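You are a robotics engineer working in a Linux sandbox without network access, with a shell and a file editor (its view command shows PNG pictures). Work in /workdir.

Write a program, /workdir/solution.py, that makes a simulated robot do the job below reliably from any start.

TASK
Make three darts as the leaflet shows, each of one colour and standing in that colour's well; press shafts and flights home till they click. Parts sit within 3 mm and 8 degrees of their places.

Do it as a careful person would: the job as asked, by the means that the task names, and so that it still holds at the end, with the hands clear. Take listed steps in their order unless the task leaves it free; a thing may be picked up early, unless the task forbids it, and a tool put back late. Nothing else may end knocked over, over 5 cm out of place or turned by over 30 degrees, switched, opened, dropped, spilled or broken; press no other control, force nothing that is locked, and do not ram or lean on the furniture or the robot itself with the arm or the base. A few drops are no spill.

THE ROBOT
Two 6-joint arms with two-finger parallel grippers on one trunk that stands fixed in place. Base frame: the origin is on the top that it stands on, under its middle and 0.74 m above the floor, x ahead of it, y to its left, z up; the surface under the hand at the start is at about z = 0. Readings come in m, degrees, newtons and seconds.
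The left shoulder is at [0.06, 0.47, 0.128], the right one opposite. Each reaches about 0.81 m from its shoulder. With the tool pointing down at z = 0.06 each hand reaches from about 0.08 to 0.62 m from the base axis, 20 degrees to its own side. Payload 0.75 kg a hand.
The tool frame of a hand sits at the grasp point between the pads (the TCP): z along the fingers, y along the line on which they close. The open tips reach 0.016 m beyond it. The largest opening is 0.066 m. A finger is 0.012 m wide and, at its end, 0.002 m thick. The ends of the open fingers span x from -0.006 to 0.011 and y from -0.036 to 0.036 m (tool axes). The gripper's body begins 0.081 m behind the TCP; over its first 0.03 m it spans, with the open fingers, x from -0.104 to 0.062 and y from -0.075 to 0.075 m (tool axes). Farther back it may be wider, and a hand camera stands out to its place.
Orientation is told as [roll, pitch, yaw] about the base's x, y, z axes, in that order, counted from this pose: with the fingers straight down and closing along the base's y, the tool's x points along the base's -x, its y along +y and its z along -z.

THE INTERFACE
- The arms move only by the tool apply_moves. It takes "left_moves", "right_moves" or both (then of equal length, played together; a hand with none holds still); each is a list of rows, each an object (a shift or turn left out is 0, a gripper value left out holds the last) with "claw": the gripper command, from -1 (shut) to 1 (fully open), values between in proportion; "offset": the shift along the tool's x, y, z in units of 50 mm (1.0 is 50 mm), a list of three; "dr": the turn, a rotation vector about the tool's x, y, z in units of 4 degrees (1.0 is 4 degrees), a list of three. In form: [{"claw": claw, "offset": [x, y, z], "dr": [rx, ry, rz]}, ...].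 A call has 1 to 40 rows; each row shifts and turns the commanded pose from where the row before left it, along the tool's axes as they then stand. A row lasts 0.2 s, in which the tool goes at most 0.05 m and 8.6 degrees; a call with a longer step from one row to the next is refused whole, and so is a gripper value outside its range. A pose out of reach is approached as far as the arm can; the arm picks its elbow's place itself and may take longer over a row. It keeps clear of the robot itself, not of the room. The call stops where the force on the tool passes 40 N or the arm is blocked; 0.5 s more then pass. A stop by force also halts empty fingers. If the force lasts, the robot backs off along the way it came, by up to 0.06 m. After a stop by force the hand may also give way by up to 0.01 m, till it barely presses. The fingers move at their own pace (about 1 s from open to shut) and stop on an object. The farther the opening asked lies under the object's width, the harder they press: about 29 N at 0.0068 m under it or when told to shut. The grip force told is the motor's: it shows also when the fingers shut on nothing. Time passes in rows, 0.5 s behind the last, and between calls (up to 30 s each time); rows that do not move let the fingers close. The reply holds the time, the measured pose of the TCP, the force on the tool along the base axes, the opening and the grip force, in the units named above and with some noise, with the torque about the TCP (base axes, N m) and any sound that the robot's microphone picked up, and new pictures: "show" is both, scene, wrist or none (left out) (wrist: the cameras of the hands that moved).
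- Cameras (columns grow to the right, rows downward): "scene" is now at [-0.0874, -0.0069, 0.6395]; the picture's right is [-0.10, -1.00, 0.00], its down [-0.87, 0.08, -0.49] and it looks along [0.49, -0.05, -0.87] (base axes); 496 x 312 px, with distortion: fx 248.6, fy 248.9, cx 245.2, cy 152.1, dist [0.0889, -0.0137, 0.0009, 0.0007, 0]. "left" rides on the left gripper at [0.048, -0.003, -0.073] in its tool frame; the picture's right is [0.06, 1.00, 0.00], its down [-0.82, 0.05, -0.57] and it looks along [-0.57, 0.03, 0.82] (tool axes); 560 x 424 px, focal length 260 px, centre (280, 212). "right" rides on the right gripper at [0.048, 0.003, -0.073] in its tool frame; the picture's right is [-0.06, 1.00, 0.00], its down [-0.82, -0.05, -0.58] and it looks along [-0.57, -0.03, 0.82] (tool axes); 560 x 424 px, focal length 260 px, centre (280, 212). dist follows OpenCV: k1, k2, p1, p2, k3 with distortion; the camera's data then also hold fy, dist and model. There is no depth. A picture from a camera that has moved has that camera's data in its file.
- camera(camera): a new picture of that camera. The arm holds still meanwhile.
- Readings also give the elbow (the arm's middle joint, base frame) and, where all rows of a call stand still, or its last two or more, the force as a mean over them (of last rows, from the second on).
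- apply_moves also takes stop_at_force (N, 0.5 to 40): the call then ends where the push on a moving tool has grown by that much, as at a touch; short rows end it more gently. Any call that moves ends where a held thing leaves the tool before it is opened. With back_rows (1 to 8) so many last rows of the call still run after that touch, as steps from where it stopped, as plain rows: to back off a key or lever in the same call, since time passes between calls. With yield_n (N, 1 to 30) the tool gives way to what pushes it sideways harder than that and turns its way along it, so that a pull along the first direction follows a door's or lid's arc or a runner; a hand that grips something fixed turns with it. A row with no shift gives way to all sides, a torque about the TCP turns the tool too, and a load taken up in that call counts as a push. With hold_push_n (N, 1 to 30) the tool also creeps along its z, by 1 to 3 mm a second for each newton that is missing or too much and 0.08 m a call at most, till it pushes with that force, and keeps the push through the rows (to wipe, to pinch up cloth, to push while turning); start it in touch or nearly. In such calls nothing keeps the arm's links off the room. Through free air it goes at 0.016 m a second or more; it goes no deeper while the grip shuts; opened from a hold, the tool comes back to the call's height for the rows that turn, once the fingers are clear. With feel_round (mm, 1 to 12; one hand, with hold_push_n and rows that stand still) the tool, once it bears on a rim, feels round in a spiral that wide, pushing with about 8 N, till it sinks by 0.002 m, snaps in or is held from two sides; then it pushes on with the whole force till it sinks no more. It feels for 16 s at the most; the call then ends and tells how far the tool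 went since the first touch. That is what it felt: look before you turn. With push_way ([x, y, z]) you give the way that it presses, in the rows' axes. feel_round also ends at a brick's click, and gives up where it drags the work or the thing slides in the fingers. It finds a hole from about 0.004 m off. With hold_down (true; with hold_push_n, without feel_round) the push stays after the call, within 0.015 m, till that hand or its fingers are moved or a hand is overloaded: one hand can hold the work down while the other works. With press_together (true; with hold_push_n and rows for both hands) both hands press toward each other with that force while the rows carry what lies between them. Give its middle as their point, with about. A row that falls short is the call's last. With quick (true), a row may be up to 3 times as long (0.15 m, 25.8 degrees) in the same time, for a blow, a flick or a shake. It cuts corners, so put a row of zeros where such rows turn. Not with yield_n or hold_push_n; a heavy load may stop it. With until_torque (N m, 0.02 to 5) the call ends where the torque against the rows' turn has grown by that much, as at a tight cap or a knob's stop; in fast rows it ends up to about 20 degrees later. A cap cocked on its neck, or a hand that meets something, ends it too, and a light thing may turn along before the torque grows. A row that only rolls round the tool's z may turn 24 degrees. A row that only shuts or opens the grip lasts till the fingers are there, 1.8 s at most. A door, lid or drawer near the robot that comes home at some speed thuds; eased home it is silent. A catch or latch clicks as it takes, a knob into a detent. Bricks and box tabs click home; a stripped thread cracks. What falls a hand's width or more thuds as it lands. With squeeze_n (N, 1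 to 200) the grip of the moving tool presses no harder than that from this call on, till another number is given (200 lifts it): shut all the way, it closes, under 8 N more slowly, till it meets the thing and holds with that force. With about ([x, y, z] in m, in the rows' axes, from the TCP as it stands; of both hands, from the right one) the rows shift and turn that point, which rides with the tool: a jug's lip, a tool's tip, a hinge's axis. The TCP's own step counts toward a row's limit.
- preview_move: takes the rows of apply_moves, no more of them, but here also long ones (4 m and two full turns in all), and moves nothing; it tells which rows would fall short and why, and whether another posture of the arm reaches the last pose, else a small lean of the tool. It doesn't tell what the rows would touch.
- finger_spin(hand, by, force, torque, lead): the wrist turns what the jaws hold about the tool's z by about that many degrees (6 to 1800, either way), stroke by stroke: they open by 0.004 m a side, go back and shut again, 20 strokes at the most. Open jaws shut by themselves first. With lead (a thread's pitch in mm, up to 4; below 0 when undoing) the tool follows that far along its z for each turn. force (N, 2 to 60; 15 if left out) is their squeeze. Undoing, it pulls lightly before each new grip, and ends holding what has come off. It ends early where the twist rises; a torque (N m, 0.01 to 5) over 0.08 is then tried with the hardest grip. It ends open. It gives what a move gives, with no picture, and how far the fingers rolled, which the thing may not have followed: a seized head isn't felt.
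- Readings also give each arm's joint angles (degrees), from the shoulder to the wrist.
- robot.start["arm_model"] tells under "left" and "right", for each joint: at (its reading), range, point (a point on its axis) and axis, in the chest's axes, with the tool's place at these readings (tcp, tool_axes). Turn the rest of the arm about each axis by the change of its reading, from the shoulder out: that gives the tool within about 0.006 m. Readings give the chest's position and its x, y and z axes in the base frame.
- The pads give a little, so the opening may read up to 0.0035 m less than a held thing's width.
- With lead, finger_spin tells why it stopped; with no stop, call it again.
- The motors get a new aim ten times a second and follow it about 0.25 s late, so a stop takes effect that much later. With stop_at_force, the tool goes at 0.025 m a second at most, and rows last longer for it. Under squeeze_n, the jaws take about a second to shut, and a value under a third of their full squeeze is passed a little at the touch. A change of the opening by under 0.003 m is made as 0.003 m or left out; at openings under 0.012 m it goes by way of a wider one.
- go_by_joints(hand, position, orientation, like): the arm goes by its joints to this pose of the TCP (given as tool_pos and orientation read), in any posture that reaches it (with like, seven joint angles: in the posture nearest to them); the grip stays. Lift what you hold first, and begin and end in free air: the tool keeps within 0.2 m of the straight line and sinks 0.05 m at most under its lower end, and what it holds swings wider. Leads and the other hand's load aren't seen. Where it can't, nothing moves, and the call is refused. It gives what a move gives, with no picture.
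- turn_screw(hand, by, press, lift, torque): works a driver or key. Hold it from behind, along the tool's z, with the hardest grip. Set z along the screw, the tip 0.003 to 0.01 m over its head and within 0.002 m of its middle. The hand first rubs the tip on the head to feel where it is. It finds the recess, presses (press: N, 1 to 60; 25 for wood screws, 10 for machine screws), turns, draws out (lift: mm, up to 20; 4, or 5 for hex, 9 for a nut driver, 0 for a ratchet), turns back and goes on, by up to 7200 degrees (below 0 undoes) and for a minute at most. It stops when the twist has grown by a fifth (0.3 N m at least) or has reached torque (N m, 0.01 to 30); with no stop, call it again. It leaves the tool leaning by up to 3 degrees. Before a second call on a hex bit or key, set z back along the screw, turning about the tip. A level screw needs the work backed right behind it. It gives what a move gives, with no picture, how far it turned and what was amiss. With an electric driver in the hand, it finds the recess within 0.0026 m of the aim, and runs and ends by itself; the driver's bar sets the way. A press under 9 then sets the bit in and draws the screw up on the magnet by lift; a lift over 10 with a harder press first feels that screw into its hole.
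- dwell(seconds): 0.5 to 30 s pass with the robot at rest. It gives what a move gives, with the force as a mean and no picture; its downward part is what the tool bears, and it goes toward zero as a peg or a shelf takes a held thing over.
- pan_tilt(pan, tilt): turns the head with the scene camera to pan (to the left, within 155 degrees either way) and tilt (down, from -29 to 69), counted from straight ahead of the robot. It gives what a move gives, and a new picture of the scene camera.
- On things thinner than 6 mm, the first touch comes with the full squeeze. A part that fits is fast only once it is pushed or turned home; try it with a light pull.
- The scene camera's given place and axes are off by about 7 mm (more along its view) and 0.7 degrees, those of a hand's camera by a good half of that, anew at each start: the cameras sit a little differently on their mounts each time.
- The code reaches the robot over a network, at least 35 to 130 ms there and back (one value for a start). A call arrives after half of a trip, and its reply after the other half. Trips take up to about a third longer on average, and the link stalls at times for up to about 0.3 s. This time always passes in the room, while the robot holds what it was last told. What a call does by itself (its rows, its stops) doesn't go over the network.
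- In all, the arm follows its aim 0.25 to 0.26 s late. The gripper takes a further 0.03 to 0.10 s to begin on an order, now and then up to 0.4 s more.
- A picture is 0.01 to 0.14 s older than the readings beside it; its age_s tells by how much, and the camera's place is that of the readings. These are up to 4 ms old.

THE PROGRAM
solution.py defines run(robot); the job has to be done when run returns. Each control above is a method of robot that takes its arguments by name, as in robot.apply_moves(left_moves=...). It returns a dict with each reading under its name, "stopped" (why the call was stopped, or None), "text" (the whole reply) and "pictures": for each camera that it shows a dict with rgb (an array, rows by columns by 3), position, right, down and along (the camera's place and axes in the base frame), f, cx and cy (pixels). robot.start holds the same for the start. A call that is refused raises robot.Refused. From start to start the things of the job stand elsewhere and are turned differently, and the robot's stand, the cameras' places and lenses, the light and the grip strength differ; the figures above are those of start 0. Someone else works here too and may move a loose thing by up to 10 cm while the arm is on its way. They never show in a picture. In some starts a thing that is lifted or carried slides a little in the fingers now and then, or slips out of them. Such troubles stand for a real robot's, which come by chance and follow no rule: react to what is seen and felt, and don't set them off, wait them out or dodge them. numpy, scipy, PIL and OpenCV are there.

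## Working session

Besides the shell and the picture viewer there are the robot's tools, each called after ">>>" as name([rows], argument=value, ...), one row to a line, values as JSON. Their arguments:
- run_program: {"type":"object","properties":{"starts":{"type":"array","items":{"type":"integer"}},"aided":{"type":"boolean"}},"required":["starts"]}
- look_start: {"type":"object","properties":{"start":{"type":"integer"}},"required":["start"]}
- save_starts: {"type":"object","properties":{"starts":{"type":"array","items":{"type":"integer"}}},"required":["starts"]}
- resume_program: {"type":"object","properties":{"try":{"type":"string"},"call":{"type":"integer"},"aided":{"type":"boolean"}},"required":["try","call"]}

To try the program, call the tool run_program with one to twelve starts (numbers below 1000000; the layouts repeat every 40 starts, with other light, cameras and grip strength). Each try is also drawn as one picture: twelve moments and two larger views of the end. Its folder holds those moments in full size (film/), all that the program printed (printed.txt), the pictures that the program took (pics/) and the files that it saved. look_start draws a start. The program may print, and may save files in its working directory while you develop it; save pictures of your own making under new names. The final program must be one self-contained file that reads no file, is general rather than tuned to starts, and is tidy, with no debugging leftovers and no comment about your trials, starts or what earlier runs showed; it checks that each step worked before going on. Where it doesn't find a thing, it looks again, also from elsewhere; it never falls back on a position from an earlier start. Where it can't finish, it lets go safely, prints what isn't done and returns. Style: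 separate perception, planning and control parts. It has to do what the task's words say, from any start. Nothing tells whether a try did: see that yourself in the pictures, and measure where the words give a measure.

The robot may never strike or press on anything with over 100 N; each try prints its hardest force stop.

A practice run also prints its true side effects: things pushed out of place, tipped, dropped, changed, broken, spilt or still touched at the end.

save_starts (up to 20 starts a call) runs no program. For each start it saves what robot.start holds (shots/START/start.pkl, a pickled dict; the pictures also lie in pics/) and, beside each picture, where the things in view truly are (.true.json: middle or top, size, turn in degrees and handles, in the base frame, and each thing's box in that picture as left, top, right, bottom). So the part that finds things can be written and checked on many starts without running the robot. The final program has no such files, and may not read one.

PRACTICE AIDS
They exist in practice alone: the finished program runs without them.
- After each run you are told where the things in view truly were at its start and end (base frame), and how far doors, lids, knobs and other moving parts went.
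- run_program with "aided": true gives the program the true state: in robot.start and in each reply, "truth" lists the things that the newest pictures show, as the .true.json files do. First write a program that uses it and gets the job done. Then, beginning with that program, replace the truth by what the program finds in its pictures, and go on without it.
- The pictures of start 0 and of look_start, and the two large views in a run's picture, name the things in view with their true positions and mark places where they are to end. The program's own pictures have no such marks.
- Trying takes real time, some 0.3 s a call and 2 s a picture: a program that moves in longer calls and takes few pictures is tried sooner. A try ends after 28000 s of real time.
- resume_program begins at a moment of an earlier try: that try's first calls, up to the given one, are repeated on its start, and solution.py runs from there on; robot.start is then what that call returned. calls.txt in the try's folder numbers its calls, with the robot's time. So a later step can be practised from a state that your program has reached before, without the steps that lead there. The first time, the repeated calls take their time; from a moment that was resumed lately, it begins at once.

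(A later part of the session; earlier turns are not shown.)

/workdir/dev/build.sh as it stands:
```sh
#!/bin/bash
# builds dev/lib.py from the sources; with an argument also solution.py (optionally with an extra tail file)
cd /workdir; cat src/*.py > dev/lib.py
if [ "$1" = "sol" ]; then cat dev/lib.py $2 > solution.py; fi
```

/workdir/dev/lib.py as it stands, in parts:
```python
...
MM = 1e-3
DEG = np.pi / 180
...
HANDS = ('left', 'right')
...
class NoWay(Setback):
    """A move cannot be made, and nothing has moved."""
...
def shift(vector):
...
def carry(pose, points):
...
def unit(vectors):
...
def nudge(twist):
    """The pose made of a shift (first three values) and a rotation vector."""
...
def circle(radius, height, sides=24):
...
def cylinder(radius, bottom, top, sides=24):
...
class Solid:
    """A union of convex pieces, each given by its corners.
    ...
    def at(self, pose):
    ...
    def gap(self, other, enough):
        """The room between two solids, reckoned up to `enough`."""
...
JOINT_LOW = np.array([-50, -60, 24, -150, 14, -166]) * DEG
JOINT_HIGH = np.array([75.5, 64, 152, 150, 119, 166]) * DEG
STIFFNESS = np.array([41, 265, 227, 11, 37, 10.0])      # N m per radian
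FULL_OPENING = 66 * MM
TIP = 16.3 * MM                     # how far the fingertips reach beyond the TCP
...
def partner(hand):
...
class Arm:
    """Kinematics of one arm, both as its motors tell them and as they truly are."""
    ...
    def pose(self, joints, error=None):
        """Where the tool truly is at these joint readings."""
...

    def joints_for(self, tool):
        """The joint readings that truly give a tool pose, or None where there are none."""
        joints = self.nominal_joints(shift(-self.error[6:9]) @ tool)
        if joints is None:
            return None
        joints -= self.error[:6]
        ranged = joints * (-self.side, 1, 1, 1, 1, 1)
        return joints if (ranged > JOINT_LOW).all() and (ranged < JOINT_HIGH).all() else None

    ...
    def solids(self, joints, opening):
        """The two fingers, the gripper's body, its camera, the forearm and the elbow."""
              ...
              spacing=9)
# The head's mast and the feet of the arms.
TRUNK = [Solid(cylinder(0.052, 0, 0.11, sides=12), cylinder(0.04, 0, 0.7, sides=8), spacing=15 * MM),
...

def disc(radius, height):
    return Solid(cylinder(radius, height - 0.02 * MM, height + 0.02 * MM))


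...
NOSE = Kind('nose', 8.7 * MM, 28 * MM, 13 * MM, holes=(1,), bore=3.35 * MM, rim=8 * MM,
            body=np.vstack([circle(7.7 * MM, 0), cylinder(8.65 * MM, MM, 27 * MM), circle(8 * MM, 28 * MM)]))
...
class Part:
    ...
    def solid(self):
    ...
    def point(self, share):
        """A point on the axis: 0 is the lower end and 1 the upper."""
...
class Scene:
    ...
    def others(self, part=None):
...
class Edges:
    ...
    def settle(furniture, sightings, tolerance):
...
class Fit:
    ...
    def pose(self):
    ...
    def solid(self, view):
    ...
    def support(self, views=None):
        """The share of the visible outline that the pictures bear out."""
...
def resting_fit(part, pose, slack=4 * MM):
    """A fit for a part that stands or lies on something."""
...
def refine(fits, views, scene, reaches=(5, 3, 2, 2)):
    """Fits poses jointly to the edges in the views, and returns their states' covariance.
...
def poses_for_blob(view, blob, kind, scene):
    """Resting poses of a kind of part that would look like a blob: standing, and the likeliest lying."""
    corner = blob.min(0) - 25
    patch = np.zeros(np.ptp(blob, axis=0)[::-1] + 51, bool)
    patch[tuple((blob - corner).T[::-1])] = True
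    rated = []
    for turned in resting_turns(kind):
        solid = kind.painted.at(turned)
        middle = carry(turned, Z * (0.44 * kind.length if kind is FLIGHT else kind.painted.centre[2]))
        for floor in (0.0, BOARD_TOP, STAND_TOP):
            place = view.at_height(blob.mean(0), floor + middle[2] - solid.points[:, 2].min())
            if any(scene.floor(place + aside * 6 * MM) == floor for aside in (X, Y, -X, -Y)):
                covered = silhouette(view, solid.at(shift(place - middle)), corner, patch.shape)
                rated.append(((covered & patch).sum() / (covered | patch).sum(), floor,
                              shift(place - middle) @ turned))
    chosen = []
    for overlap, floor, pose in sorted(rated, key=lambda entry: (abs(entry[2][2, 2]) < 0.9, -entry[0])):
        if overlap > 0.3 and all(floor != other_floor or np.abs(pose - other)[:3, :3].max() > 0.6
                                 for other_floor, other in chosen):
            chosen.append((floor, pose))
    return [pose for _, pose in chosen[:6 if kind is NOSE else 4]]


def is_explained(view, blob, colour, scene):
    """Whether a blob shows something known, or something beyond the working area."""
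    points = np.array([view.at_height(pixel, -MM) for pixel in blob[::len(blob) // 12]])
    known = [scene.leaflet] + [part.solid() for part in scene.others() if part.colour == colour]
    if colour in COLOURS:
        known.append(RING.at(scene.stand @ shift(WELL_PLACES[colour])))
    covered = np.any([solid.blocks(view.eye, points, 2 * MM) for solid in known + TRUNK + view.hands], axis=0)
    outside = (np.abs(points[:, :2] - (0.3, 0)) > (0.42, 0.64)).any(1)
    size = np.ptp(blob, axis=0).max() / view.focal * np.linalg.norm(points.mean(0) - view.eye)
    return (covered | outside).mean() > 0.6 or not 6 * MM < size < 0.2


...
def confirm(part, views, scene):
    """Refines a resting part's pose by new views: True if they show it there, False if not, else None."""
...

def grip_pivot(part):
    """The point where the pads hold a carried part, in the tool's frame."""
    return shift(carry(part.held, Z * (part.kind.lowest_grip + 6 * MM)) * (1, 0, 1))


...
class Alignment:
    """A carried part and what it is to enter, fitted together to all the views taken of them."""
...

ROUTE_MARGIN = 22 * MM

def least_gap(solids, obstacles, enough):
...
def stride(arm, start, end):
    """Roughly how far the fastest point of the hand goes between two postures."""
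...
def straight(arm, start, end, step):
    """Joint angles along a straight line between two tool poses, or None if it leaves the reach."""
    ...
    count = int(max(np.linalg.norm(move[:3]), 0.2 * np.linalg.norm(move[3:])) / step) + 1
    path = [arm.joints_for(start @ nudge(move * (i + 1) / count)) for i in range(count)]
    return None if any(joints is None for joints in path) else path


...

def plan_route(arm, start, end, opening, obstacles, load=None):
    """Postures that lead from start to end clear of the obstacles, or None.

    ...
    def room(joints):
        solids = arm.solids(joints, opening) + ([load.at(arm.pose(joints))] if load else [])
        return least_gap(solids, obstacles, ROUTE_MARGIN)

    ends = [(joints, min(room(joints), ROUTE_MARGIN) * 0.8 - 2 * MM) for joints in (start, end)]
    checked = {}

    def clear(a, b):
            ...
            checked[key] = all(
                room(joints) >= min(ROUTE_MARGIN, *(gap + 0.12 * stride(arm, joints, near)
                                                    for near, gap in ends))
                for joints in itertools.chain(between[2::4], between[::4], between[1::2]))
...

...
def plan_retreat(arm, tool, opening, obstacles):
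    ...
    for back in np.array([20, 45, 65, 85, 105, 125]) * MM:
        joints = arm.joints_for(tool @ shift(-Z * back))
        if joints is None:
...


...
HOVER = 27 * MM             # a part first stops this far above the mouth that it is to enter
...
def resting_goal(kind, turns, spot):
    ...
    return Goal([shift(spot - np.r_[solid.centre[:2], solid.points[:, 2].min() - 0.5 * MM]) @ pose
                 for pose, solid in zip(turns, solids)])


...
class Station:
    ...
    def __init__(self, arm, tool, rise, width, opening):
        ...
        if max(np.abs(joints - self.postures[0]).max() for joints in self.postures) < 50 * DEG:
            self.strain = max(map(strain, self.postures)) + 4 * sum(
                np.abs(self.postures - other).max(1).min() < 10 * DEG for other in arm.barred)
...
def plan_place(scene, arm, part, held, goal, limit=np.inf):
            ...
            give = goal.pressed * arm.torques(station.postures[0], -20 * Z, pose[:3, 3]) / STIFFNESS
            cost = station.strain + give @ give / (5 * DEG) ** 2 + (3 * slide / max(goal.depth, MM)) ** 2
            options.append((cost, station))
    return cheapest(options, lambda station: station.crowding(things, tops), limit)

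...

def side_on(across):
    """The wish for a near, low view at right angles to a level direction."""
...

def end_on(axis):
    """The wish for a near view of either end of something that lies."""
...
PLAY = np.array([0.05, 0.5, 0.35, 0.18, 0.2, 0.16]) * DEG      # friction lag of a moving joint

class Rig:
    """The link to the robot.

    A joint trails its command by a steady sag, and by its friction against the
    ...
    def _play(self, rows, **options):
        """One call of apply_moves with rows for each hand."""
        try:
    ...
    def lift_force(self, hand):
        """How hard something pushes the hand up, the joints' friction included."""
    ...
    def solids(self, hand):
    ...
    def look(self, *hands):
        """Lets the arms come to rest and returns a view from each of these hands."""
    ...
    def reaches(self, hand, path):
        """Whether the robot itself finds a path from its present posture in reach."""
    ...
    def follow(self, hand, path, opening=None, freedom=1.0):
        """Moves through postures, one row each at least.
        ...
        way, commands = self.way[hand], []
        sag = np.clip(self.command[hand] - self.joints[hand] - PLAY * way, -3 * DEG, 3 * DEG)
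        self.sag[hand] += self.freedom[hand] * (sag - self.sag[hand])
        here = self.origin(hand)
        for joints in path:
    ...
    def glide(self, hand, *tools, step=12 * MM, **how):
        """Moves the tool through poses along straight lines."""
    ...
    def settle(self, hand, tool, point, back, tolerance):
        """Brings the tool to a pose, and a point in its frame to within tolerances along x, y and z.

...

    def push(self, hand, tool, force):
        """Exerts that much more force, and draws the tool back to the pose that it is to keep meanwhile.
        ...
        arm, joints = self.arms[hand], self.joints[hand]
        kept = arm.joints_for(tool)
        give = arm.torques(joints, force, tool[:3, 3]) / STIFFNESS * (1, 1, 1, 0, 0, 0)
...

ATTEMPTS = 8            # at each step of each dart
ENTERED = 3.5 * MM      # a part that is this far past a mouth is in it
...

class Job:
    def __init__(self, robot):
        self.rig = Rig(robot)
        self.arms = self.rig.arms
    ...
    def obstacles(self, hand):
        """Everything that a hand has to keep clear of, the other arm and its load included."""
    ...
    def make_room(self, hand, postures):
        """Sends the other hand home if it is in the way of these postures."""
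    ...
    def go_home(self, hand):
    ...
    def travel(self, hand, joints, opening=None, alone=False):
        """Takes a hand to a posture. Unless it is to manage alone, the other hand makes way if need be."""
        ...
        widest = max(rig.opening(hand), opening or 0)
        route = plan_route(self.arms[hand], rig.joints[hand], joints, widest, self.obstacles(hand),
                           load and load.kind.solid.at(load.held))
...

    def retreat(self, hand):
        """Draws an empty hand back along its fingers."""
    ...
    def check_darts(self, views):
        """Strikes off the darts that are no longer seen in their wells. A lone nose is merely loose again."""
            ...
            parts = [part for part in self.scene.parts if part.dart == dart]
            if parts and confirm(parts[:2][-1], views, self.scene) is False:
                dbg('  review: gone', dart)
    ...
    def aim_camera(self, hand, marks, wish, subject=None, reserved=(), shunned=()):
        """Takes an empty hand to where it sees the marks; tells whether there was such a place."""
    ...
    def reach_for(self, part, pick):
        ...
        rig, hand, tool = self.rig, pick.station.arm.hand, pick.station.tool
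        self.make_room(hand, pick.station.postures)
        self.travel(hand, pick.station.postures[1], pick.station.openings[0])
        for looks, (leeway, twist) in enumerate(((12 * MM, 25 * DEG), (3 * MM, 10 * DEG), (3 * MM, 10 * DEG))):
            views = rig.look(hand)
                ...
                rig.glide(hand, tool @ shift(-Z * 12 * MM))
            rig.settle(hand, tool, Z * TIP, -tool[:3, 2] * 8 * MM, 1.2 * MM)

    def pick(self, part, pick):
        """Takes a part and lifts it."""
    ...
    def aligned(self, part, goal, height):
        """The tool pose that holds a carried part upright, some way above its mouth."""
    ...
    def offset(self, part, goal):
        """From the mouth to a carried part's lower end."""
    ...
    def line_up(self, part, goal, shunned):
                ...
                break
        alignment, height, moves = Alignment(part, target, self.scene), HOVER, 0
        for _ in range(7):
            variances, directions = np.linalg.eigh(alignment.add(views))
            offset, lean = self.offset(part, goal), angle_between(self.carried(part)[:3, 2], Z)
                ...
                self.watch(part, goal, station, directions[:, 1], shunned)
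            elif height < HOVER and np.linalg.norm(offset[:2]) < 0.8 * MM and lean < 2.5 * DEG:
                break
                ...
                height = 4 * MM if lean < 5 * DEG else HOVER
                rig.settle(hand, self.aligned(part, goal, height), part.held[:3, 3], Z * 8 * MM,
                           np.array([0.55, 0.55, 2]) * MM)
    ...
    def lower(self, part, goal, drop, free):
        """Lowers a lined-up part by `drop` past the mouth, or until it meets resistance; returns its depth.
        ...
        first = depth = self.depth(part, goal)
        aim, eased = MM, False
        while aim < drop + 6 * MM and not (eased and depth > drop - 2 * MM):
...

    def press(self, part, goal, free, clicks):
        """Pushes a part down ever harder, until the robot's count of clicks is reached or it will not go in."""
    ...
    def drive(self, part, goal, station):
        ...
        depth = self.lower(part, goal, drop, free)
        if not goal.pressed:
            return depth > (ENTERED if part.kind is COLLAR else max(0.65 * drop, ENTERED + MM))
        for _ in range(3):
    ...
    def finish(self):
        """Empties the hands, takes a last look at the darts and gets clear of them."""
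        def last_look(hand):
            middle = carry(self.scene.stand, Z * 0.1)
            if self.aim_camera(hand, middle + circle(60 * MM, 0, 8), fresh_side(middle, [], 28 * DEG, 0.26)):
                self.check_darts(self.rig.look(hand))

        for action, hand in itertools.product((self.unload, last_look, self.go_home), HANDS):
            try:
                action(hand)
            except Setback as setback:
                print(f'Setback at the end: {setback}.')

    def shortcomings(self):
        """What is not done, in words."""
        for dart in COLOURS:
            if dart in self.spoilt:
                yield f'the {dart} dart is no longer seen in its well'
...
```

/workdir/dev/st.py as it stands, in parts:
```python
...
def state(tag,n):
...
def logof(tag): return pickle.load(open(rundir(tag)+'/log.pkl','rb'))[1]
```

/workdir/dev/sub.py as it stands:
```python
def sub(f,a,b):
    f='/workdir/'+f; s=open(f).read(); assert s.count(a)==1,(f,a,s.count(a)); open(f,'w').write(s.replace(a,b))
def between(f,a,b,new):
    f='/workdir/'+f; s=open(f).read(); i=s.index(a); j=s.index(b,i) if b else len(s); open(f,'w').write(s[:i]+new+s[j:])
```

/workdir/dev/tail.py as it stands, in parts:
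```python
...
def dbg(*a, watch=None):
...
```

```bash
cd /workdir/dev && cat > ../tmp/m.py <<'EOF'
from st import *
import time
job=state('028_start8',827)[0]
p=job.load('left'); arm=job.arms['left']; O=job.obstacles('left')
load=p.kind.solid.at(p.held)
names=['rack','pins','leaf','walls','mast','footL','footR']+[str(o) for o in job.scene.others()]+['stand','table','b1','b2']+['arm%d'%i for i in range(6)]
def room(j):
    S=arm.solids(j,0.0105)+[load.at(arm.pose(j))]
    G=np.array([[s.gap(o,0.04) for o in O] for s in S]); i,k=np.unravel_index(G.argmin(),G.shape)
    return '%.0f s%d %s'%(G.min()/MM,i,names[k])
start=job.rig.joints['left']
for end in arm.barred[1:]:
    print('end',end/DEG, arm.pose(end)[:3,3]/MM)
    print([room(j) for j in np.linspace(start,end,9)])
    for j in (start,end):
        tool=arm.pose(j); inward = unit((arm.shoulder - tool[:3, 3]) * (1, 1, 0))
        moves = [Z * 0.04, Z * 0.09, Z * 0.16, inward * 0.06 + Z * 0.05, inward * 0.08 + Z * 0.12, -tool[:3, 2] * 0.06, -tool[:3, 2] * 0.12, -X * 0.06 + Z * 0.03]
        for m in moves:
            q=arm.joints_for(shift(m)@tool)
            print('   ',m/MM, None if q is None else [room(x) for x in np.linspace(j,q,4)])
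EOF
./py ../tmp/m.py
```

```text
end [-73.8   7.7 118.9 -17.5  26.2  61. ] [150.5  43.1  61.3]
['15 s3 green shaft', '19 s3 blue shaft', '17 s3 blue shaft', '20 s3 blue shaft', '19 s2 mast', '15 s2 mast', '13 s2 mast', '12 s2 mast', '15 s2 mast']
    [ 0.  0. 40.] ['15 s3 green shaft', '13 s3 green flight', '13 s3 green flight', '14 s3 green flight']
    [ 0.  0. 90.] ['15 s3 green shaft', '12 s3 green flight', '12 s3 green flight', '21 s3 green flight']
    [  0.   0. 160.] ['15 s3 green shaft', '7 s3 green flight', '20 s3 green flight', '39 s2 mast']
    [-11.2  59.   50. ] ['15 s3 green shaft', '12 s3 blue shaft', '16 s3 blue shaft', '25 s3 blue shaft']
    [-14.9  78.6 120. ] ['15 s3 green shaft', '16 s3 blue shaft', '28 s2 mast', '23 s2 mast']
    [23.7 12.  53.8] ['15 s3 green shaft', '12 s3 green flight', '6 s3 green flight', '7 s3 green flight']
    [ 47.3  24.  107.6] ['15 s3 green shaft', '4 s3 green flight', '6 s3 green flight', '24 s0 blue shaft']
    [-60.   0.  30.] ['15 s3 green shaft', '26 s2 mast', '10 s2 mast', '-7 s2 mast']
    [ 0.  0. 40.] ['15 s2 mast', '16 s2 mast', '16 s2 mast', '15 s2 mast']
    [ 0.  0. 90.] ['15 s2 mast', '14 s2 mast', '14 s2 mast', '15 s2 mast']
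    [  0.   0. 160.] ['15 s2 mast', '15 s2 mast', '15 s2 mast', '15 s2 mast']
    [-12.4  58.7  50. ] ['15 s2 mast', '20 s2 mast', '22 s2 mast', '31 s2 mast']
    [-16.6  78.3 120. ] ['15 s2 mast', '20 s2 mast', '27 s2 mast', '9 s5 walls']
    [-0.8 27.6 53.3] ['15 s2 mast', '20 s2 mast', '23 s2 mast', '23 s2 mast']
    [ -1.7  55.2 106.5] ['15 s2 mast', '23 s2 mast', '23 s2 mast', '35 s2 mast']
    [-60.   0.  30.] None
end [-66.4  14.7 108.  -34.8  45.  113. ] [158.9  33.3  61.7]
['15 s3 green shaft', '13 s3 blue shaft', '11 s3 blue shaft', '11 s3 blue shaft', '13 s3 blue shaft', '22 s3 red shaft', '19 s3 red shaft', '20 s3 red shaft', '26 s3 red shaft']
    [ 0.  0. 40.] ['15 s3 green shaft', '13 s3 green flight', '13 s3 green flight', '14 s3 green flight']
    [ 0.  0. 90.] ['15 s3 green shaft', '12 s3 green flight', '12 s3 green flight', '21 s3 green flight']
    [  0.   0. 160.] ['15 s3 green shaft', '7 s3 green flight', '20 s3 green flight', '39 s2 mast']
    [-11.2  59.   50. ] ['15 s3 green shaft', '12 s3 blue shaft', '16 s3 blue shaft', '25 s3 blue shaft']
    [-14.9  78.6 120. ] ['15 s3 green shaft', '16 s3 blue shaft', '28 s2 mast', '23 s2 mast']
    [23.7 12.  53.8] ['15 s3 green shaft', '12 s3 green flight', '6 s3 green flight', '7 s3 green flight']
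    [ 47.3  24.  107.6] ['15 s3 green shaft', '4 s3 green flight', '6 s3 green flight', '24 s0 blue shaft']
    [-60.   0.  30.] ['15 s3 green shaft', '26 s2 mast', '10 s2 mast', '-7 s2 mast']
    [ 0.  0. 40.] ['26 s3 red shaft', '26 s3 red shaft', '26 s3 red shaft', '26 s3 red shaft']
    [ 0.  0. 90.] ['26 s3 red shaft', '25 s3 red shaft', '31 s2 mast', '32 s2 mast']
    [  0.   0. 160.] ['26 s3 red shaft', '30 s3 red shaft', '30 s2 mast', '31 s2 mast']
    [-13.2  58.5  50. ] ['26 s3 red shaft', '35 s2 mast', '39 s2 mast', '40 s2 mast']
    [-17.7  78.  120. ] ['26 s3 red shaft', '35 s2 mast', '39 s2 mast', '40 s0 rack']
    [14.6 22.1 53.8] ['26 s3 red shaft', '27 s3 red shaft', '31 s3 red shaft', '36 s3 red shaft']
    [ 29.3  44.1 107.7] ['26 s3 red shaft', '28 s3 red shaft', '40 s0 rack', '40 s0 rack']
    [-60.   0.  30.] ['26 s3 red shaft', '18 s2 mast', '2 s2 mast', '-15 s2 mast']
```

```bash
cd /workdir/dev && cat > ../tmp/m.py <<'EOF'
from st import *
import re,glob
from collections import Counter
C=Counter()
for tag in ('028_start3','028_start8','028_start0'):
    L=logof(tag)
    for n,(name,k,r) in enumerate(L):
        if name=='apply_moves':
            t=r['text']
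            lines=[l for l in t.split('\n') if not re.match(r'(clock|left_|right_|chest|head)',l)]
            key=re.sub(r'[-\d.]+','#',' | '.join(lines))[:260]
            C[key]+=1
            if C[key]==1: print(tag,n,' | '.join(lines)[:400], [x for x in r if not re.match(r'(clock|left_|right_|chest|head)',x)])
for k,v in C.most_common(): print(v,k[:150])
EOF
./py ../tmp/m.py
```

```text
028_start3 0 left joints allow a turn about the tool's z of: [170.0, -170.0] ['stopped', 'text', "left joints allow a turn about the tool's z of", 'truth', 'pictures']
028_start3 1 right joints allow a turn about the tool's z of: [170.0, -170.0] ['stopped', 'text', "right joints allow a turn about the tool's z of", 'truth', 'pictures']
028_start3 92 left joints allow a turn about the tool's z of: [60.0, -280.0] | right joints allow a turn about the tool's z of: [290.0, -50.0] ['stopped', 'text', "left joints allow a turn about the tool's z of", "right joints allow a turn about the tool's z of", 'truth', 'pictures']
028_start3 187 left joints allow a turn about the tool's z of: [160.0, -190.0] | heard: snap ['stopped', 'text', "left joints allow a turn about the tool's z of", 'heard', 'truth', 'pictures']
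028_start3 379 right joints allow a turn about the tool's z of: [150.0, -200.0] | heard: snap ['stopped', 'text', "right joints allow a turn about the tool's z of", 'heard', 'truth', 'pictures']
994 left joints allow a turn about the tool's z of: [#, #]
992 right joints allow a turn about the tool's z of: [#, #]
155 left joints allow a turn about the tool's z of: [#, #] | right joints allow a turn about the tool's z of: [#, #]
11 left joints allow a turn about the tool's z of: [#, #] | heard: snap
6 right joints allow a turn about the tool's z of: [#, #] | heard: snap
```

```bash
cd /workdir; grep -h "JAM" runs/028_start*/trace.txt | sed 's/^[0-9 .]*//' | sort | uniq -c; grep -B12 -h "JAM.*nose" runs/028_start*/trace.txt | grep -E "line up|in \[|JAM" | cut -c1-150 | tail -60; sed -n 1,40p dev/tail.py
```

```text
      4 JAM blue flight
     10 JAM blue nose
      2 JAM brass collar
      3 JAM green nose
      1 JAM red nose
 169 248.5    in [ 0.7 -1.  -1.2] [1.3, -1.4, 14.3] 28.50 None
 169 248.5   JAM blue nose
 205 295.7   line up [ 0.1 -0.2  4.6] lean 0.3 sd [0.3 0.3] | err [-0.8 -3.3  3.4] t5 | err [-1.  -3.2  1.7] t0 REL [ 0.2 -0.1  1.6]
 205 295.7    in [ 0.1 -0.2  4.6] [-2.7, 6.1, 0.7] 28.90 None
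 206 297.2    in [ 0.7 -1.  -0.9] [-0.8, 2.5, 5.0] 29.10 None
 207 298.3    in [ 0.6 -1.  -1.2] [1.1, -0.1, 9.6] 29.00 None
 207 298.3   JAM blue nose
 130 191.8   line up [0.3 0.1 4.7] lean 0.2 sd [0.3 0.3] | err [0.4 0.9 2.3] t2 | err [1.  1.8 1.6] t0 REL [-0.7 -0.8  0.7]
 130 191.8    in [0.3 0.1 4.7] [-0.3, 0.8, 0.5] 33.20 None
 131 193.3    in [ 0.8 -0.9 -0.2] [-0.4, 0.4, 2.7] 32.70 None
 132 194.3    in [ 1.  -1.1 -0.9] [1.4, -1.6, 11.6] 32.90 None
 132 194.3   JAM blue nose
 147 213.8   line up [ 0.4 -0.2  6.2] lean 0.3 sd [0.2 0.3] | err [0.  1.8 2.6] t1 | err [0.7 2.  1.3] t0 REL [-0.7 -0.2  1.3]
 147 213.8    in [ 0.4 -0.2  6.2] [0.3, 0.4, 1.9] 32.30 None
 148 215.3    in [ 1.3 -1.8  0.7] [0.2, -0.1, 3.8] 32.60 None
 149 216.3    in [ 0.9 -1.2 -0.4] [-0.1, 0.2, 11.7] 32.70 None
 149 216.3   JAM blue nose
 161 237.4   line up [-0.6 -0.8  3.6] lean 0.6 sd [0.3 0.4] | err [1.2 1.9 2. ] t2 | err [1.7 1.7 1.4] t0 REL [-0.4  0.2  0.6]
 166 245.4   line up [-0.3 -0.5  3.7] lean 0.2 sd [0.3 0.3] | err [1.2 1.4 2.1] t3 | err [1.6 1.9 1.4] t0 REL [-0.4 -0.5  0.7]
 166 245.4    in [-0.3 -0.5  3.7] [0.9, -1.1, 2.5] 33.50 None
 167 246.9    in [-0.2 -0.8 -1.2] [0.6, -2.3, 7.1] 32.50 None
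 168 247.9    in [ 0.  -0.5 -1.6] [-0.6, -1.5, 12.3] 32.70 None
 168 247.9   JAM blue nose
 116 166.3   line up [0.7 0.4 4.2] lean 1.2 sd [0.1 0.3] | err [-0.7 -1.8 -1.1] t2 | err [ 0.8 -1.  -0.3] t0 REL [-1.5 -0.8 -0.8]
 116 166.3    in [0.7 0.4 4.2] [1.1, -0.5, 1.6] 23.90 None
 117 167.8    in [ 1.5 -0.1 -0.1] [1.1, -1.4, 2.7] 23.80 None
 118 168.8    in [ 1.3 -0.6 -1.4] [1.2, -0.1, 4.8] 23.60 None
 119 169.8    in [ 0.3 -1.5 -2.4] [1.6, -2.4, 7.2] 23.60 None
 119 169.8   JAM blue nose
  76 103.2   line up [0.5 0.1 3.2] lean 1.6 sd [0.1 0.2] | err [ 0.9  2.4 -2.4] t3 | err [ 1.3  1.7 -2.6] t0 REL [-0.5  0.7  0.2]
  76 103.2    in [0.5 0.1 3.2] [3.0, -5.0, 1.4] 32.90 None
  77 104.7    in [ 1.2 -1.7  1.2] [0.8, -2.4, 3.6] 32.80 None
  78 105.7    in [ 1.1 -1.2 -0.6] [-0.5, 0.9, 7.4] 33.10 None
  79 106.7    in [ 1.  -1.3 -0.8] [-1.3, 3.1, 10.1] 33.00 None
  79 106.7   JAM green nose
 109 152.4   line up [-0.4  0.   5.3] lean 1.4 sd [0.1 0.2] | err [ 1.2 -0.9 -2.5] t17 | err [ 1.5  1.4 -1.8] t0 REL [-0.3 -2.3 -0.7]
 109 152.4    in [-0.4  0.   5.3] [-0.4, 2.5, 2.1] 33.20 None
 110 153.9    in [-0.1 -1.2 -2.2] [0.5, -0.9, 3.0] 33.40 None
 111 154.9    in [-0.3 -0.9 -3.5] [-2.8, 6.0, 6.8] 32.60 None
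 112 155.9    in [-0.3 -1.  -3.6] [-1.0, 6.6, 10.4] 32.80 None
 112 155.9   JAM green nose
 121 168.7   line up [ 1.5 -0.4 36. ] lean 3.1 sd [0.1 0.2] | err [ 0.1 -0.3 -1.1] t19 | err [ 1.4  1.4 -1.2] t0 REL [-1.3 -1.7  0. ]
 123 171.9   line up [-0.1 -0.4  3.9] lean 0.3 sd [0.1 0.2] | err [ 0.2  0.1 -1.4] t16 | err [ 1.3  1.4 -1.3] t0 REL [-1.1 -1.3 -0.1]
 123 171.9    in [-0.1 -0.4  3.9] [0.4, -0.5, 3.1] 33.50 None
 124 173.4    in [ 1.  -0.2 -2. ] [0.4, 0.9, 5.4] 32.90 None
 125 174.4    in [ 0.8 -0.6 -2.1] [-0.9, 4.9, 8.4] 32.90 None
 126 175.4    in [ 0.7 -1.1 -2.2] [-1.5, 8.3, 12.3] 33.00 None
 126 175.4   JAM green nose
 282 393.8   line up [ 1.8  0.5 24.8] lean 0.5 sd [0.4 0.4] | err [1.4 1.  0.7] t4 | err [ 1.5  1.6 -0. ] t0 REL [-0.1 -0.6  0.8]
 287 402.0   line up [-0.3 -0.7  3.4] lean 0.8 sd [0.3 0.4] | err [1.2 1.1 0.4] t4 | err [1.4 1.6 0.1] t0 REL [-0.2 -0.5  0.4]
 287 402.0    in [-0.3 -0.7  3.4] [-0.3, -0.8, 3.1] 32.90 None
 288 403.5    in [-0.1 -1.  -2.1] [-0.4, 0.4, 4.1] 33.20 None
 289 404.5    in [ 0.3 -1.  -2.4] [0.8, 2.7, 8.5] 33.10 None
 289 404.5   JAM blue nose
 333 466.5   line up [-0.7 -2.3 32.4] lean 2.0 sd [0.3 0.3] | err [2.2 1.6 0.1] t2 | err [ 1.6  1.4 -0.3] t0 REL [0.6 0.1 0.4]
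 337 472.9   line up [ 0.3 -0.2  3.8] lean 0.3 sd [0.2 0.3] | err [ 1.9  2.5 -0.5] t0 | err [ 1.5  1.7 -0.4] t0 REL [ 0.3  0.8 -0.2]
 337 472.9    in [ 0.3 -0.2  3.8] [-0.3, -0.3, 2.2] 32.30 None
 338 474.4    in [ 0.7 -1.2 -1.2] [1.2, -1.3, 7.4] 32.80 None
 339 475.4    in [ 0.7 -1.  -1.6] [1.0, -0.7, 14.5] 32.90 None
 339 475.4   JAM red nose

# ---------------- development only ----------------
import pickle, time, traceback
np.set_printoptions(precision=1, suppress=True, linewidth=200)
_LOG = []; _TILES = []; _STATE = {}; _OUT = []
def dbg(*a, watch=None):
    r = _LOG[-1][2] if _LOG else {}
    _OUT.append('%4d %5.1f ' % (len(_LOG), _STATE.get('clock', 0)) + ' '.join('%.2f' % x if isinstance(x, float) else str(x) for x in a))
    if watch:
        part, target, views = watch
        if r.get('truth'):
            errs = []
            for p in (part, target):
                if p is None or not (p.hand or p.pose is not None): continue
                c = carry(views[-1].tools[p.hand] @ p.held if p.hand else p.pose, Z * p.kind.length / 2)
                if p.kind is WELL:
                    T = [carry(flat_pose(*t['centre'][:2], (t['yaw'] + 90) * DEG), WELL_PLACES[p.colour] + Z * STAND_TOP) for t in r['truth'] if t['name'] == 'dart stand']; tilt = [0]
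                else:
                    T = [np.array(t['centre']) for t in r['truth'] if p.kind.name in t['name'] and p.colour in t['name']]; tilt = [t.get('tilt') for t in r['truth'] if p.kind.name in t['name'] and p.colour in t['name']]
                if T: i = np.argmin([np.linalg.norm(c - t) for t in T]); errs.append((c - T[i]) / MM); _OUT[-1] += ' | err %s t%s' % (errs[-1], tilt[i])
            if len(errs) == 2: _OUT[-1] += ' REL %s' % (errs[0] - errs[1])
        for v in views:
            sol = [p.kind.solid.at(v.tools[p.hand] @ p.held if p.hand else p.pose) for p in (part, target) if p is not None and (p.hand or p.pose is not None)]
            c = v.project(target.point(1) if target is not None and target.pose is not None else sol[0].centre)[0]; R, S = 55, 2
            c = np.clip(c, (R, R - 20), v.size - R)
            M = np.array([[S, 0, (R - c[0]) * S], [0, S, (R - c[1]) * S]])
            t = cv2.warpAffine(v.image[..., ::-1], M, (2 * R * S, 2 * R * S), flags=cv2.INTER_CUBIC)
            for so in sol:
                for q in v.project(visible_outline(v, so)[0])[0]:
                    x, y = (M @ np.r_[q, 1]).round().astype(int)
                    if 0 <= x < 2 * R * S and 0 <= y < 2 * R * S: t[y, x] = 255
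            cv2.putText(t, '%d %s' % (len(_LOG), v.hand[0]), (2, 14), 0, 0.5, (0, 255, 255), 1); _TILES.append(t); _STATE.setdefault('tiles', []).append(len(_LOG))
class _Proxy:
    def __init__(self, robot): self._r = robot; self.start = robot.start; self.Refused = robot.Refused
    def __getattr__(self, name):
        f = getattr(self._r, name)
        def call(**k):
            r = f(**k); _LOG.append((name, k, r)); _STATE['clock'] = r.get('clock', _STATE.get('clock', 0)) or 0
            return r
        return call
```

```bash
cd /workdir && cat > tmp/e.py <<'EOF'
from sub import *
A,T,P,R,G,I,J=['src/%s.py'%n for n in '20_arm 30_things 50_parts 60_routes 65_grips 70_rig 80_job'.split()]
sub(A, """STIFFNESS = """, """JOINT_SLACK = np.array([1, 4, 8, 15, 6, 7]) * DEG       # what a correction may use beyond them
STIFFNESS = """)
sub(A, """    def joints_for(self, tool):""", """    def joints_for(self, tool, slack=0.0):""")
sub(A, """(ranged > JOINT_LOW).all() and (ranged < JOINT_HIGH).all() else None""", """((ranged > JOINT_LOW - slack) & (ranged < JOINT_HIGH + slack)).all() else None""")
between(T, "# The head's mast", "def disc(", """# The head's mast and the feet of the arms, with the room that the robot keeps from them.
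TRUNK = [Solid(cylinder(0.052, 0, 0.11, sides=12), cylinder(0.032, 0, 0.7, sides=8), spacing=15 * MM),
         *(Solid(cylinder(0.11, 0, 0.086, sides=16), cylinder(0.08, 0, 0.19, sides=12),
                 spacing=15 * MM).at(shift(Arm(hand).shoulder * (1, 1, 0))) for hand in HANDS)]


""")
between(P, "    chosen = []\n    for overlap, floor, pose in sorted", "def is_explained", """    chosen = {floor: [] for _, floor, _ in rated}
    for overlap, floor, pose in sorted(rated, key=lambda entry: (abs(entry[2][2, 2]) < 0.9, -entry[0])):
        if overlap > 0.3 and all(np.abs(pose - other)[:3, :3].max() > 0.6 for other in chosen[floor]):
            chosen[floor].append(pose)
    return [pose for poses in chosen.values() for pose in poses[:6 if kind is NOSE else 4]]


""")
sub(P, """def grip_pivot(part):""", """def is_gone(part, views, scene):
    \"\"\"Whether some of the views should show a resting part, and none of them does.\"\"\"
    fit = resting_fit(part, part.pose)
    refine([fit], views, scene)
    supports = [fit.support([view]) for view in views if fit.outline[view] > 8]
    return bool(supports) and max(supports) < 0.45


def grip_pivot(part):""")
sub(R, "ROUTE_MARGIN = 22 * MM", "ROUTE_MARGINS = (22 * MM, 11 * MM)      # the room to keep if possible, and at least")
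sub(R, "arm.joints_for(start @ nudge(move * (i + 1) / count))", "arm.joints_for(start @ nudge(move * (i + 1) / count), JOINT_SLACK)")
sub(R, "def plan_route(arm, start, end, opening, obstacles, load=None):", "def plan_route(arm, start, end, opening, obstacles, margin, load=None):")
sub(R, "start to end clear of the obstacles, or None.", "start to end a margin clear of the obstacles, or None.")
sub(R, "least_gap(solids, obstacles, ROUTE_MARGIN)", "least_gap(solids, obstacles, margin)")
sub(R, "min(room(joints), ROUTE_MARGIN) * 0.8", "room(joints) * 0.8")
sub(R, """                room(joints) >= min(ROUTE_MARGIN, *(gap + 0.12 * stride(arm, joints, near)
                                                    for near, gap in ends))""", """                room(joints) >= min(margin, *(gap + 0.12 * stride(arm, joints, near) for near, gap in ends))""")
sub(R, "joints = arm.joints_for(tool @ shift(-Z * back))", "joints = arm.joints_for(tool @ shift(-Z * back), JOINT_SLACK)")
sub(G, """                 for pose, solid in zip(turns, solids)])""", """                 for pose, solid in zip(turns, solids)], slides=(0.0, 3 * MM))""")
sub(G, "self.strain = max(map(strain, self.postures)) + 4 * sum(", "self.strain = max(map(strain, self.postures)) + 6 * sum(")
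sub(G, """            cost = station.strain + give @ give / (5 * DEG) ** 2 + (3 * slide / max(goal.depth, MM)) ** 2
            options.append((cost, station))
""", """            unsteady = goal.pressed * max(0.0, 30 * DEG - station.postures[0][4]) / (7 * DEG)
            options.append((station.strain + give @ give / (5 * DEG) ** 2 + unsteady ** 2
                            + (slide / max(*goal.slides, MM)) ** 2, station))
""")
sub(I, """        sag = np.clip(self.command[hand] - self.joints[hand] - PLAY * way, -3 * DEG, 3 * DEG)
        self.sag[hand] += self.freedom[hand] * (sag - self.sag[hand])
""", """        if self.freedom[hand]:
            lag = self.command[hand] - self.joints[hand] - PLAY * way
            sag = np.clip(lag, -GREATEST_SAG, GREATEST_SAG)
            self.command[hand] = self.command[hand] - (lag - sag)       # the rest was never carried out
            self.sag[hand] += self.freedom[hand] * (sag - self.sag[hand])
""")
sub(I, """

class Rig:""", """GREATEST_SAG = 2 * DEG


class Rig:""")
between(I, '        """Brings the tool to a pose, and a point', "    def push(", '''        """Tries to bring the tool to a pose, and a point in its frame to within tolerances along x, y and z.

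        Friction makes small steps erratic, so a miss is mended by going `back` and coming again.
        Tells whether the tool got there, roughly at least.
        """
        approach, misses = [shift(back * share) @ tool for share in (1, 1, 0.75, 0.5, 0.25, 0)], []
        for widening in (1, 1, 1.2, 1.4, 1.7, 2, 2.5, 3):
            self.glide(hand, *approach, freedom=0.6)
            misses.append(carry(self.tool(hand), point) - carry(tool, point))
            dbg('   settle', misses[-1] / MM)
            if np.linalg.norm(misses[-1] / tolerance) < widening:
                return True
            if len(misses) > 3 and np.linalg.norm(np.mean(misses[-3:], axis=0)) > 3 * MM:
                break
        return np.linalg.norm(misses[-1]) < 3 * MM

''')
sub(I, "kept = arm.joints_for(tool)", "kept = arm.joints_for(tool, JOINT_SLACK)")
sub(J, "ATTEMPTS = 8            #", "ATTEMPTS = 12           #")
between(J, "        route = plan_route(", "    def retreat(", '''        alone = alone or bool(self.load(partner(hand)))
        for margin in ROUTE_MARGINS[:2 if alone else 1]:
            route = plan_route(self.arms[hand], rig.joints[hand], joints, widest, self.obstacles(hand), margin,
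                               load and load.kind.solid.at(load.held))
            if route and rig.reaches(hand, route):
                dbg('  travel', hand, len(route), joints / DEG, margin / MM)
                return rig.follow(hand, route, opening)
        if alone:
            self.bar(hand, joints)
        self.go_home(partner(hand))
        self.travel(hand, joints, opening, alone=True)

    def bar(self, hand, joints):
        """Gives up on a posture, and has later plans avoid it."""
        self.arms[hand].barred.append(joints)
        raise NoWay(f'the {hand} hand finds no clear way')

''')
sub(J, "if parts and confirm(parts[:2][-1], views, self.scene) is False:", "if parts and is_gone(parts[:2][-1], views, self.scene):")
sub(J, """        self.make_room(hand, pick.station.postures)
        self.travel(hand, pick.station.postures[1], pick.station.openings[0])
""", """        grip, behind, halfway, *_, lifted = pick.station.postures
        self.make_room(hand, pick.station.postures)
        self.travel(hand, behind, pick.station.openings[0])
        if not rig.reaches(hand, [halfway, grip, lifted]):
            self.bar(hand, grip)
""")
sub(J, """            rig.settle(hand, tool, Z * TIP, -tool[:3, 2] * 8 * MM, 1.2 * MM)
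""", """            if not rig.settle(hand, tool, Z * TIP, -tool[:3, 2] * 8 * MM, 1.2 * MM):
                self.bar(hand, grip)
""")
sub(J, """        alignment, height, moves = Alignment(part, target, self.scene), HOVER, 0
""", """        alignment, height, moves = Alignment(part, target, self.scene), HOVER, 0
        lead = unit((self.arms[hand].shoulder - target.point(1)) * (X + Y)) * SINKING_DRIFT
""")
sub(J, "np.linalg.norm(offset[:2]) < 0.8 * MM", "np.linalg.norm((offset - lead)[:2]) < 0.8 * MM")
sub(J, "rig.settle(hand, self.aligned(part, goal, height), part.held", "rig.settle(hand, shift(lead) @ self.aligned(part, goal, height), part.held")
sub(J, """

class Job:""", """SINKING_DRIFT = 0.3 * MM        # how far a hand strays from its shoulder as it starts to go down


class Job:""")
sub(J, "aim, eased = MM, False", "aim, eased = max(depth, MM), False")
sub(J, """    def press(self""", '''    def ease_in(self, part, goal, free):
        """Draws a part that has caught on the rim back over the mouth under a light push; tells whether it sinks."""
        rig, hand, line = self.rig, part.hand, self.aligned(part, goal, 0)
        caught = depth = self.depth(part, goal)
        for _ in range(6):
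            excess = rig.lift_force(hand) - free - 5
            rig.push(hand, shift(-Z * depth) @ line, 0.5 * excess * Z)
            depth = self.depth(part, goal)
            if depth > max(caught + 1.5 * MM, ENTERED):
                dbg('  EASED', part)
                return True
        return False

    def press(self''')
sub(J, """        if not goal.pressed:
            return depth >""", """        if depth < ENTERED + MM and self.ease_in(part, goal, free):
            depth = self.lower(part, goal, drop, free)
        if not goal.pressed:
            return depth >""")
between(J, "        def last_look(hand):", "    def shortcomings", '''        def last_look(hand):
            middle, across = carry(self.scene.stand, Z * 0.1), self.scene.stand[:3, 1]
            if self.aim_camera(hand, middle + circle(60 * MM, 0, 8), side_on(across, 0.24)):
                views.extend(self.rig.look(hand))

        views = []
        for action, hand in itertools.product((self.unload, last_look, self.go_home), HANDS):
            try:
                action(hand)
            except Setback as setback:
                print(f'Setback at the end: {setback}.')
        if views:
            self.check_darts(views)

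''')
between(G, "def side_on(across):", "def end_on(", '''def side_on(across, distance=0.0):
    """The wish for a low view from about that far, at right angles to a level direction."""
    return lambda eye: (4 * (unit(eye[:2]) @ unit(across[:2])) ** 2 + 3 * unit(eye)[2] ** 2
                        + ((np.linalg.norm(eye) - distance) / 0.17) ** 2)


''')
EOF
dev/py tmp/e.py && dev/build.sh sol dev/tail.py && cd dev && time ./py tplan.py ../runs/015_start{0,2,3,5,6,7,8,9,10,11} 2>&1 | tail -30
```

```text
5_start0 gN l24 c0.1| bN l0 c0.0| rN l0 c0.0| gS l24 c0.7| bS l12 c0.4| rS l0 c0.3| gC r0 c2.2| bC_[7>D3.7] r90 c2.9| rC r24 c2.3| gF_ r-44 c3.8| bF_ l-44 c2.6| rF_[12>D0.2] r44 c2.4| 13s
5_start2 gN r24 c0.0| bN_[8>D0.2] l64 c4.4| rN r24 c0.0| gS l24 c0.7| bS l12 c0.4| rS l0 c0.2| gC r34 c2.0| bC r0 c2.2| rC r12 c2.4| gF_ r-44 c2.5| bF_ r44 c2.4| rF_[17>D0.0] r44 c2.0| 14s
5_start3 gN_[inf>D0.0] l64 c5.2| bN l-12 c0.0| rN l0 c0.0| gS l24 c0.7| bS l12 c0.4| rS l0 c0.3| gC r0 c2.2| bC_ r76 c1.9| rC r24 c2.4| gF_ r-76 c6.0| bF_ r-34 c2.2| rF_[8>D0.7] r-44 c4.1| 11s
5_start5 gN l-24 c0.0| bN l0 c0.0| rN r12 c0.0| gS l24 c0.7| bS l12 c0.4| rS l0 c0.2| gC r44 c1.7| bC r0 c2.2| rC l44 c1.6| gF_[8>D1.4] r-76 c5.9| bF_[16>D0.7] r-44 c5.1| rF_ r-44 c2.5| 13s
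5_start6 gN l24 c0.0| bN_[inf>D1.6E] l64 c3.4| rN l0 c0.0| gS l34 c1.1| bS l12 c0.4| rS l0 c0.3| gC_ r90 c6.4| bC r0 c2.2| rC r24 c2.3| gF_ l-44 c4.8| bF_ r-64 c6.1| rF_[inf>D4.6] r44 c2.0| 9s
5_start7 gN r0 c0.0| bN l44 c3.1| rN l0 c0.0| gS l24 c0.8| bS l12 c0.4| rS l0 c0.2| gC_ r64 c1.9| bC r12 c2.3| rC l0 c2.2| gF_ r-44 c4.3| bF_[8>D0.7] r-44 c5.2| rF_[23>D0.0] r44 c2.0| 13s
5_start8 gN l24 c0.2| bN l-12 c0.0| rN l0 c0.0| gS l24 c0.9| bS l12 c0.4| rS l0 c0.3| gC r44 c1.6| bC r0 c2.2| rC r24 c2.3| gF_ r64 c4.9| bF_ r-54 c4.5| rF_ r-44 c3.3| 12s
5_start9 gN r-12 c0.0| bN l-12 c0.0| rN l24 c0.0| gS l34 c1.0| bS l12 c0.5| rS l0 c0.3| gC_ r64 c3.0| bC r0 c2.2| rC r24 c2.5| gF_[7>D0.2] r-44 c3.0| bF_[7>D3.6] r-44 c2.5| rF_ r44 c1.9| 11s
_start10 gN l24 c0.0| bN r0 c0.0| rN l-24 c0.0| gS l34 c1.0| bS l12 c0.5| rS l0 c0.3| gC r44 c1.6| bC r0 c2.2| rC r24 c2.3| gF_ r-44 c3.4| bF_[11>D0.3] r-44 c2.8| rF_ l-34 c3.0| 12s
_start11 gN l-24 c0.0| bN_ l64 c2.7| rN l0 c0.0| gS l24 c0.7| bS l12 c0.4| rS l0 c0.3| gC r44 c1.9| bC r0 c2.2| rC r24 c2.3| gF_[7>D1.2] r-44 c3.5| bF_ r-44 c2.8| rF_ r44 c6.2| 13s
real	2m2.444s
user	2m2.226s
sys	0m0.183s
```

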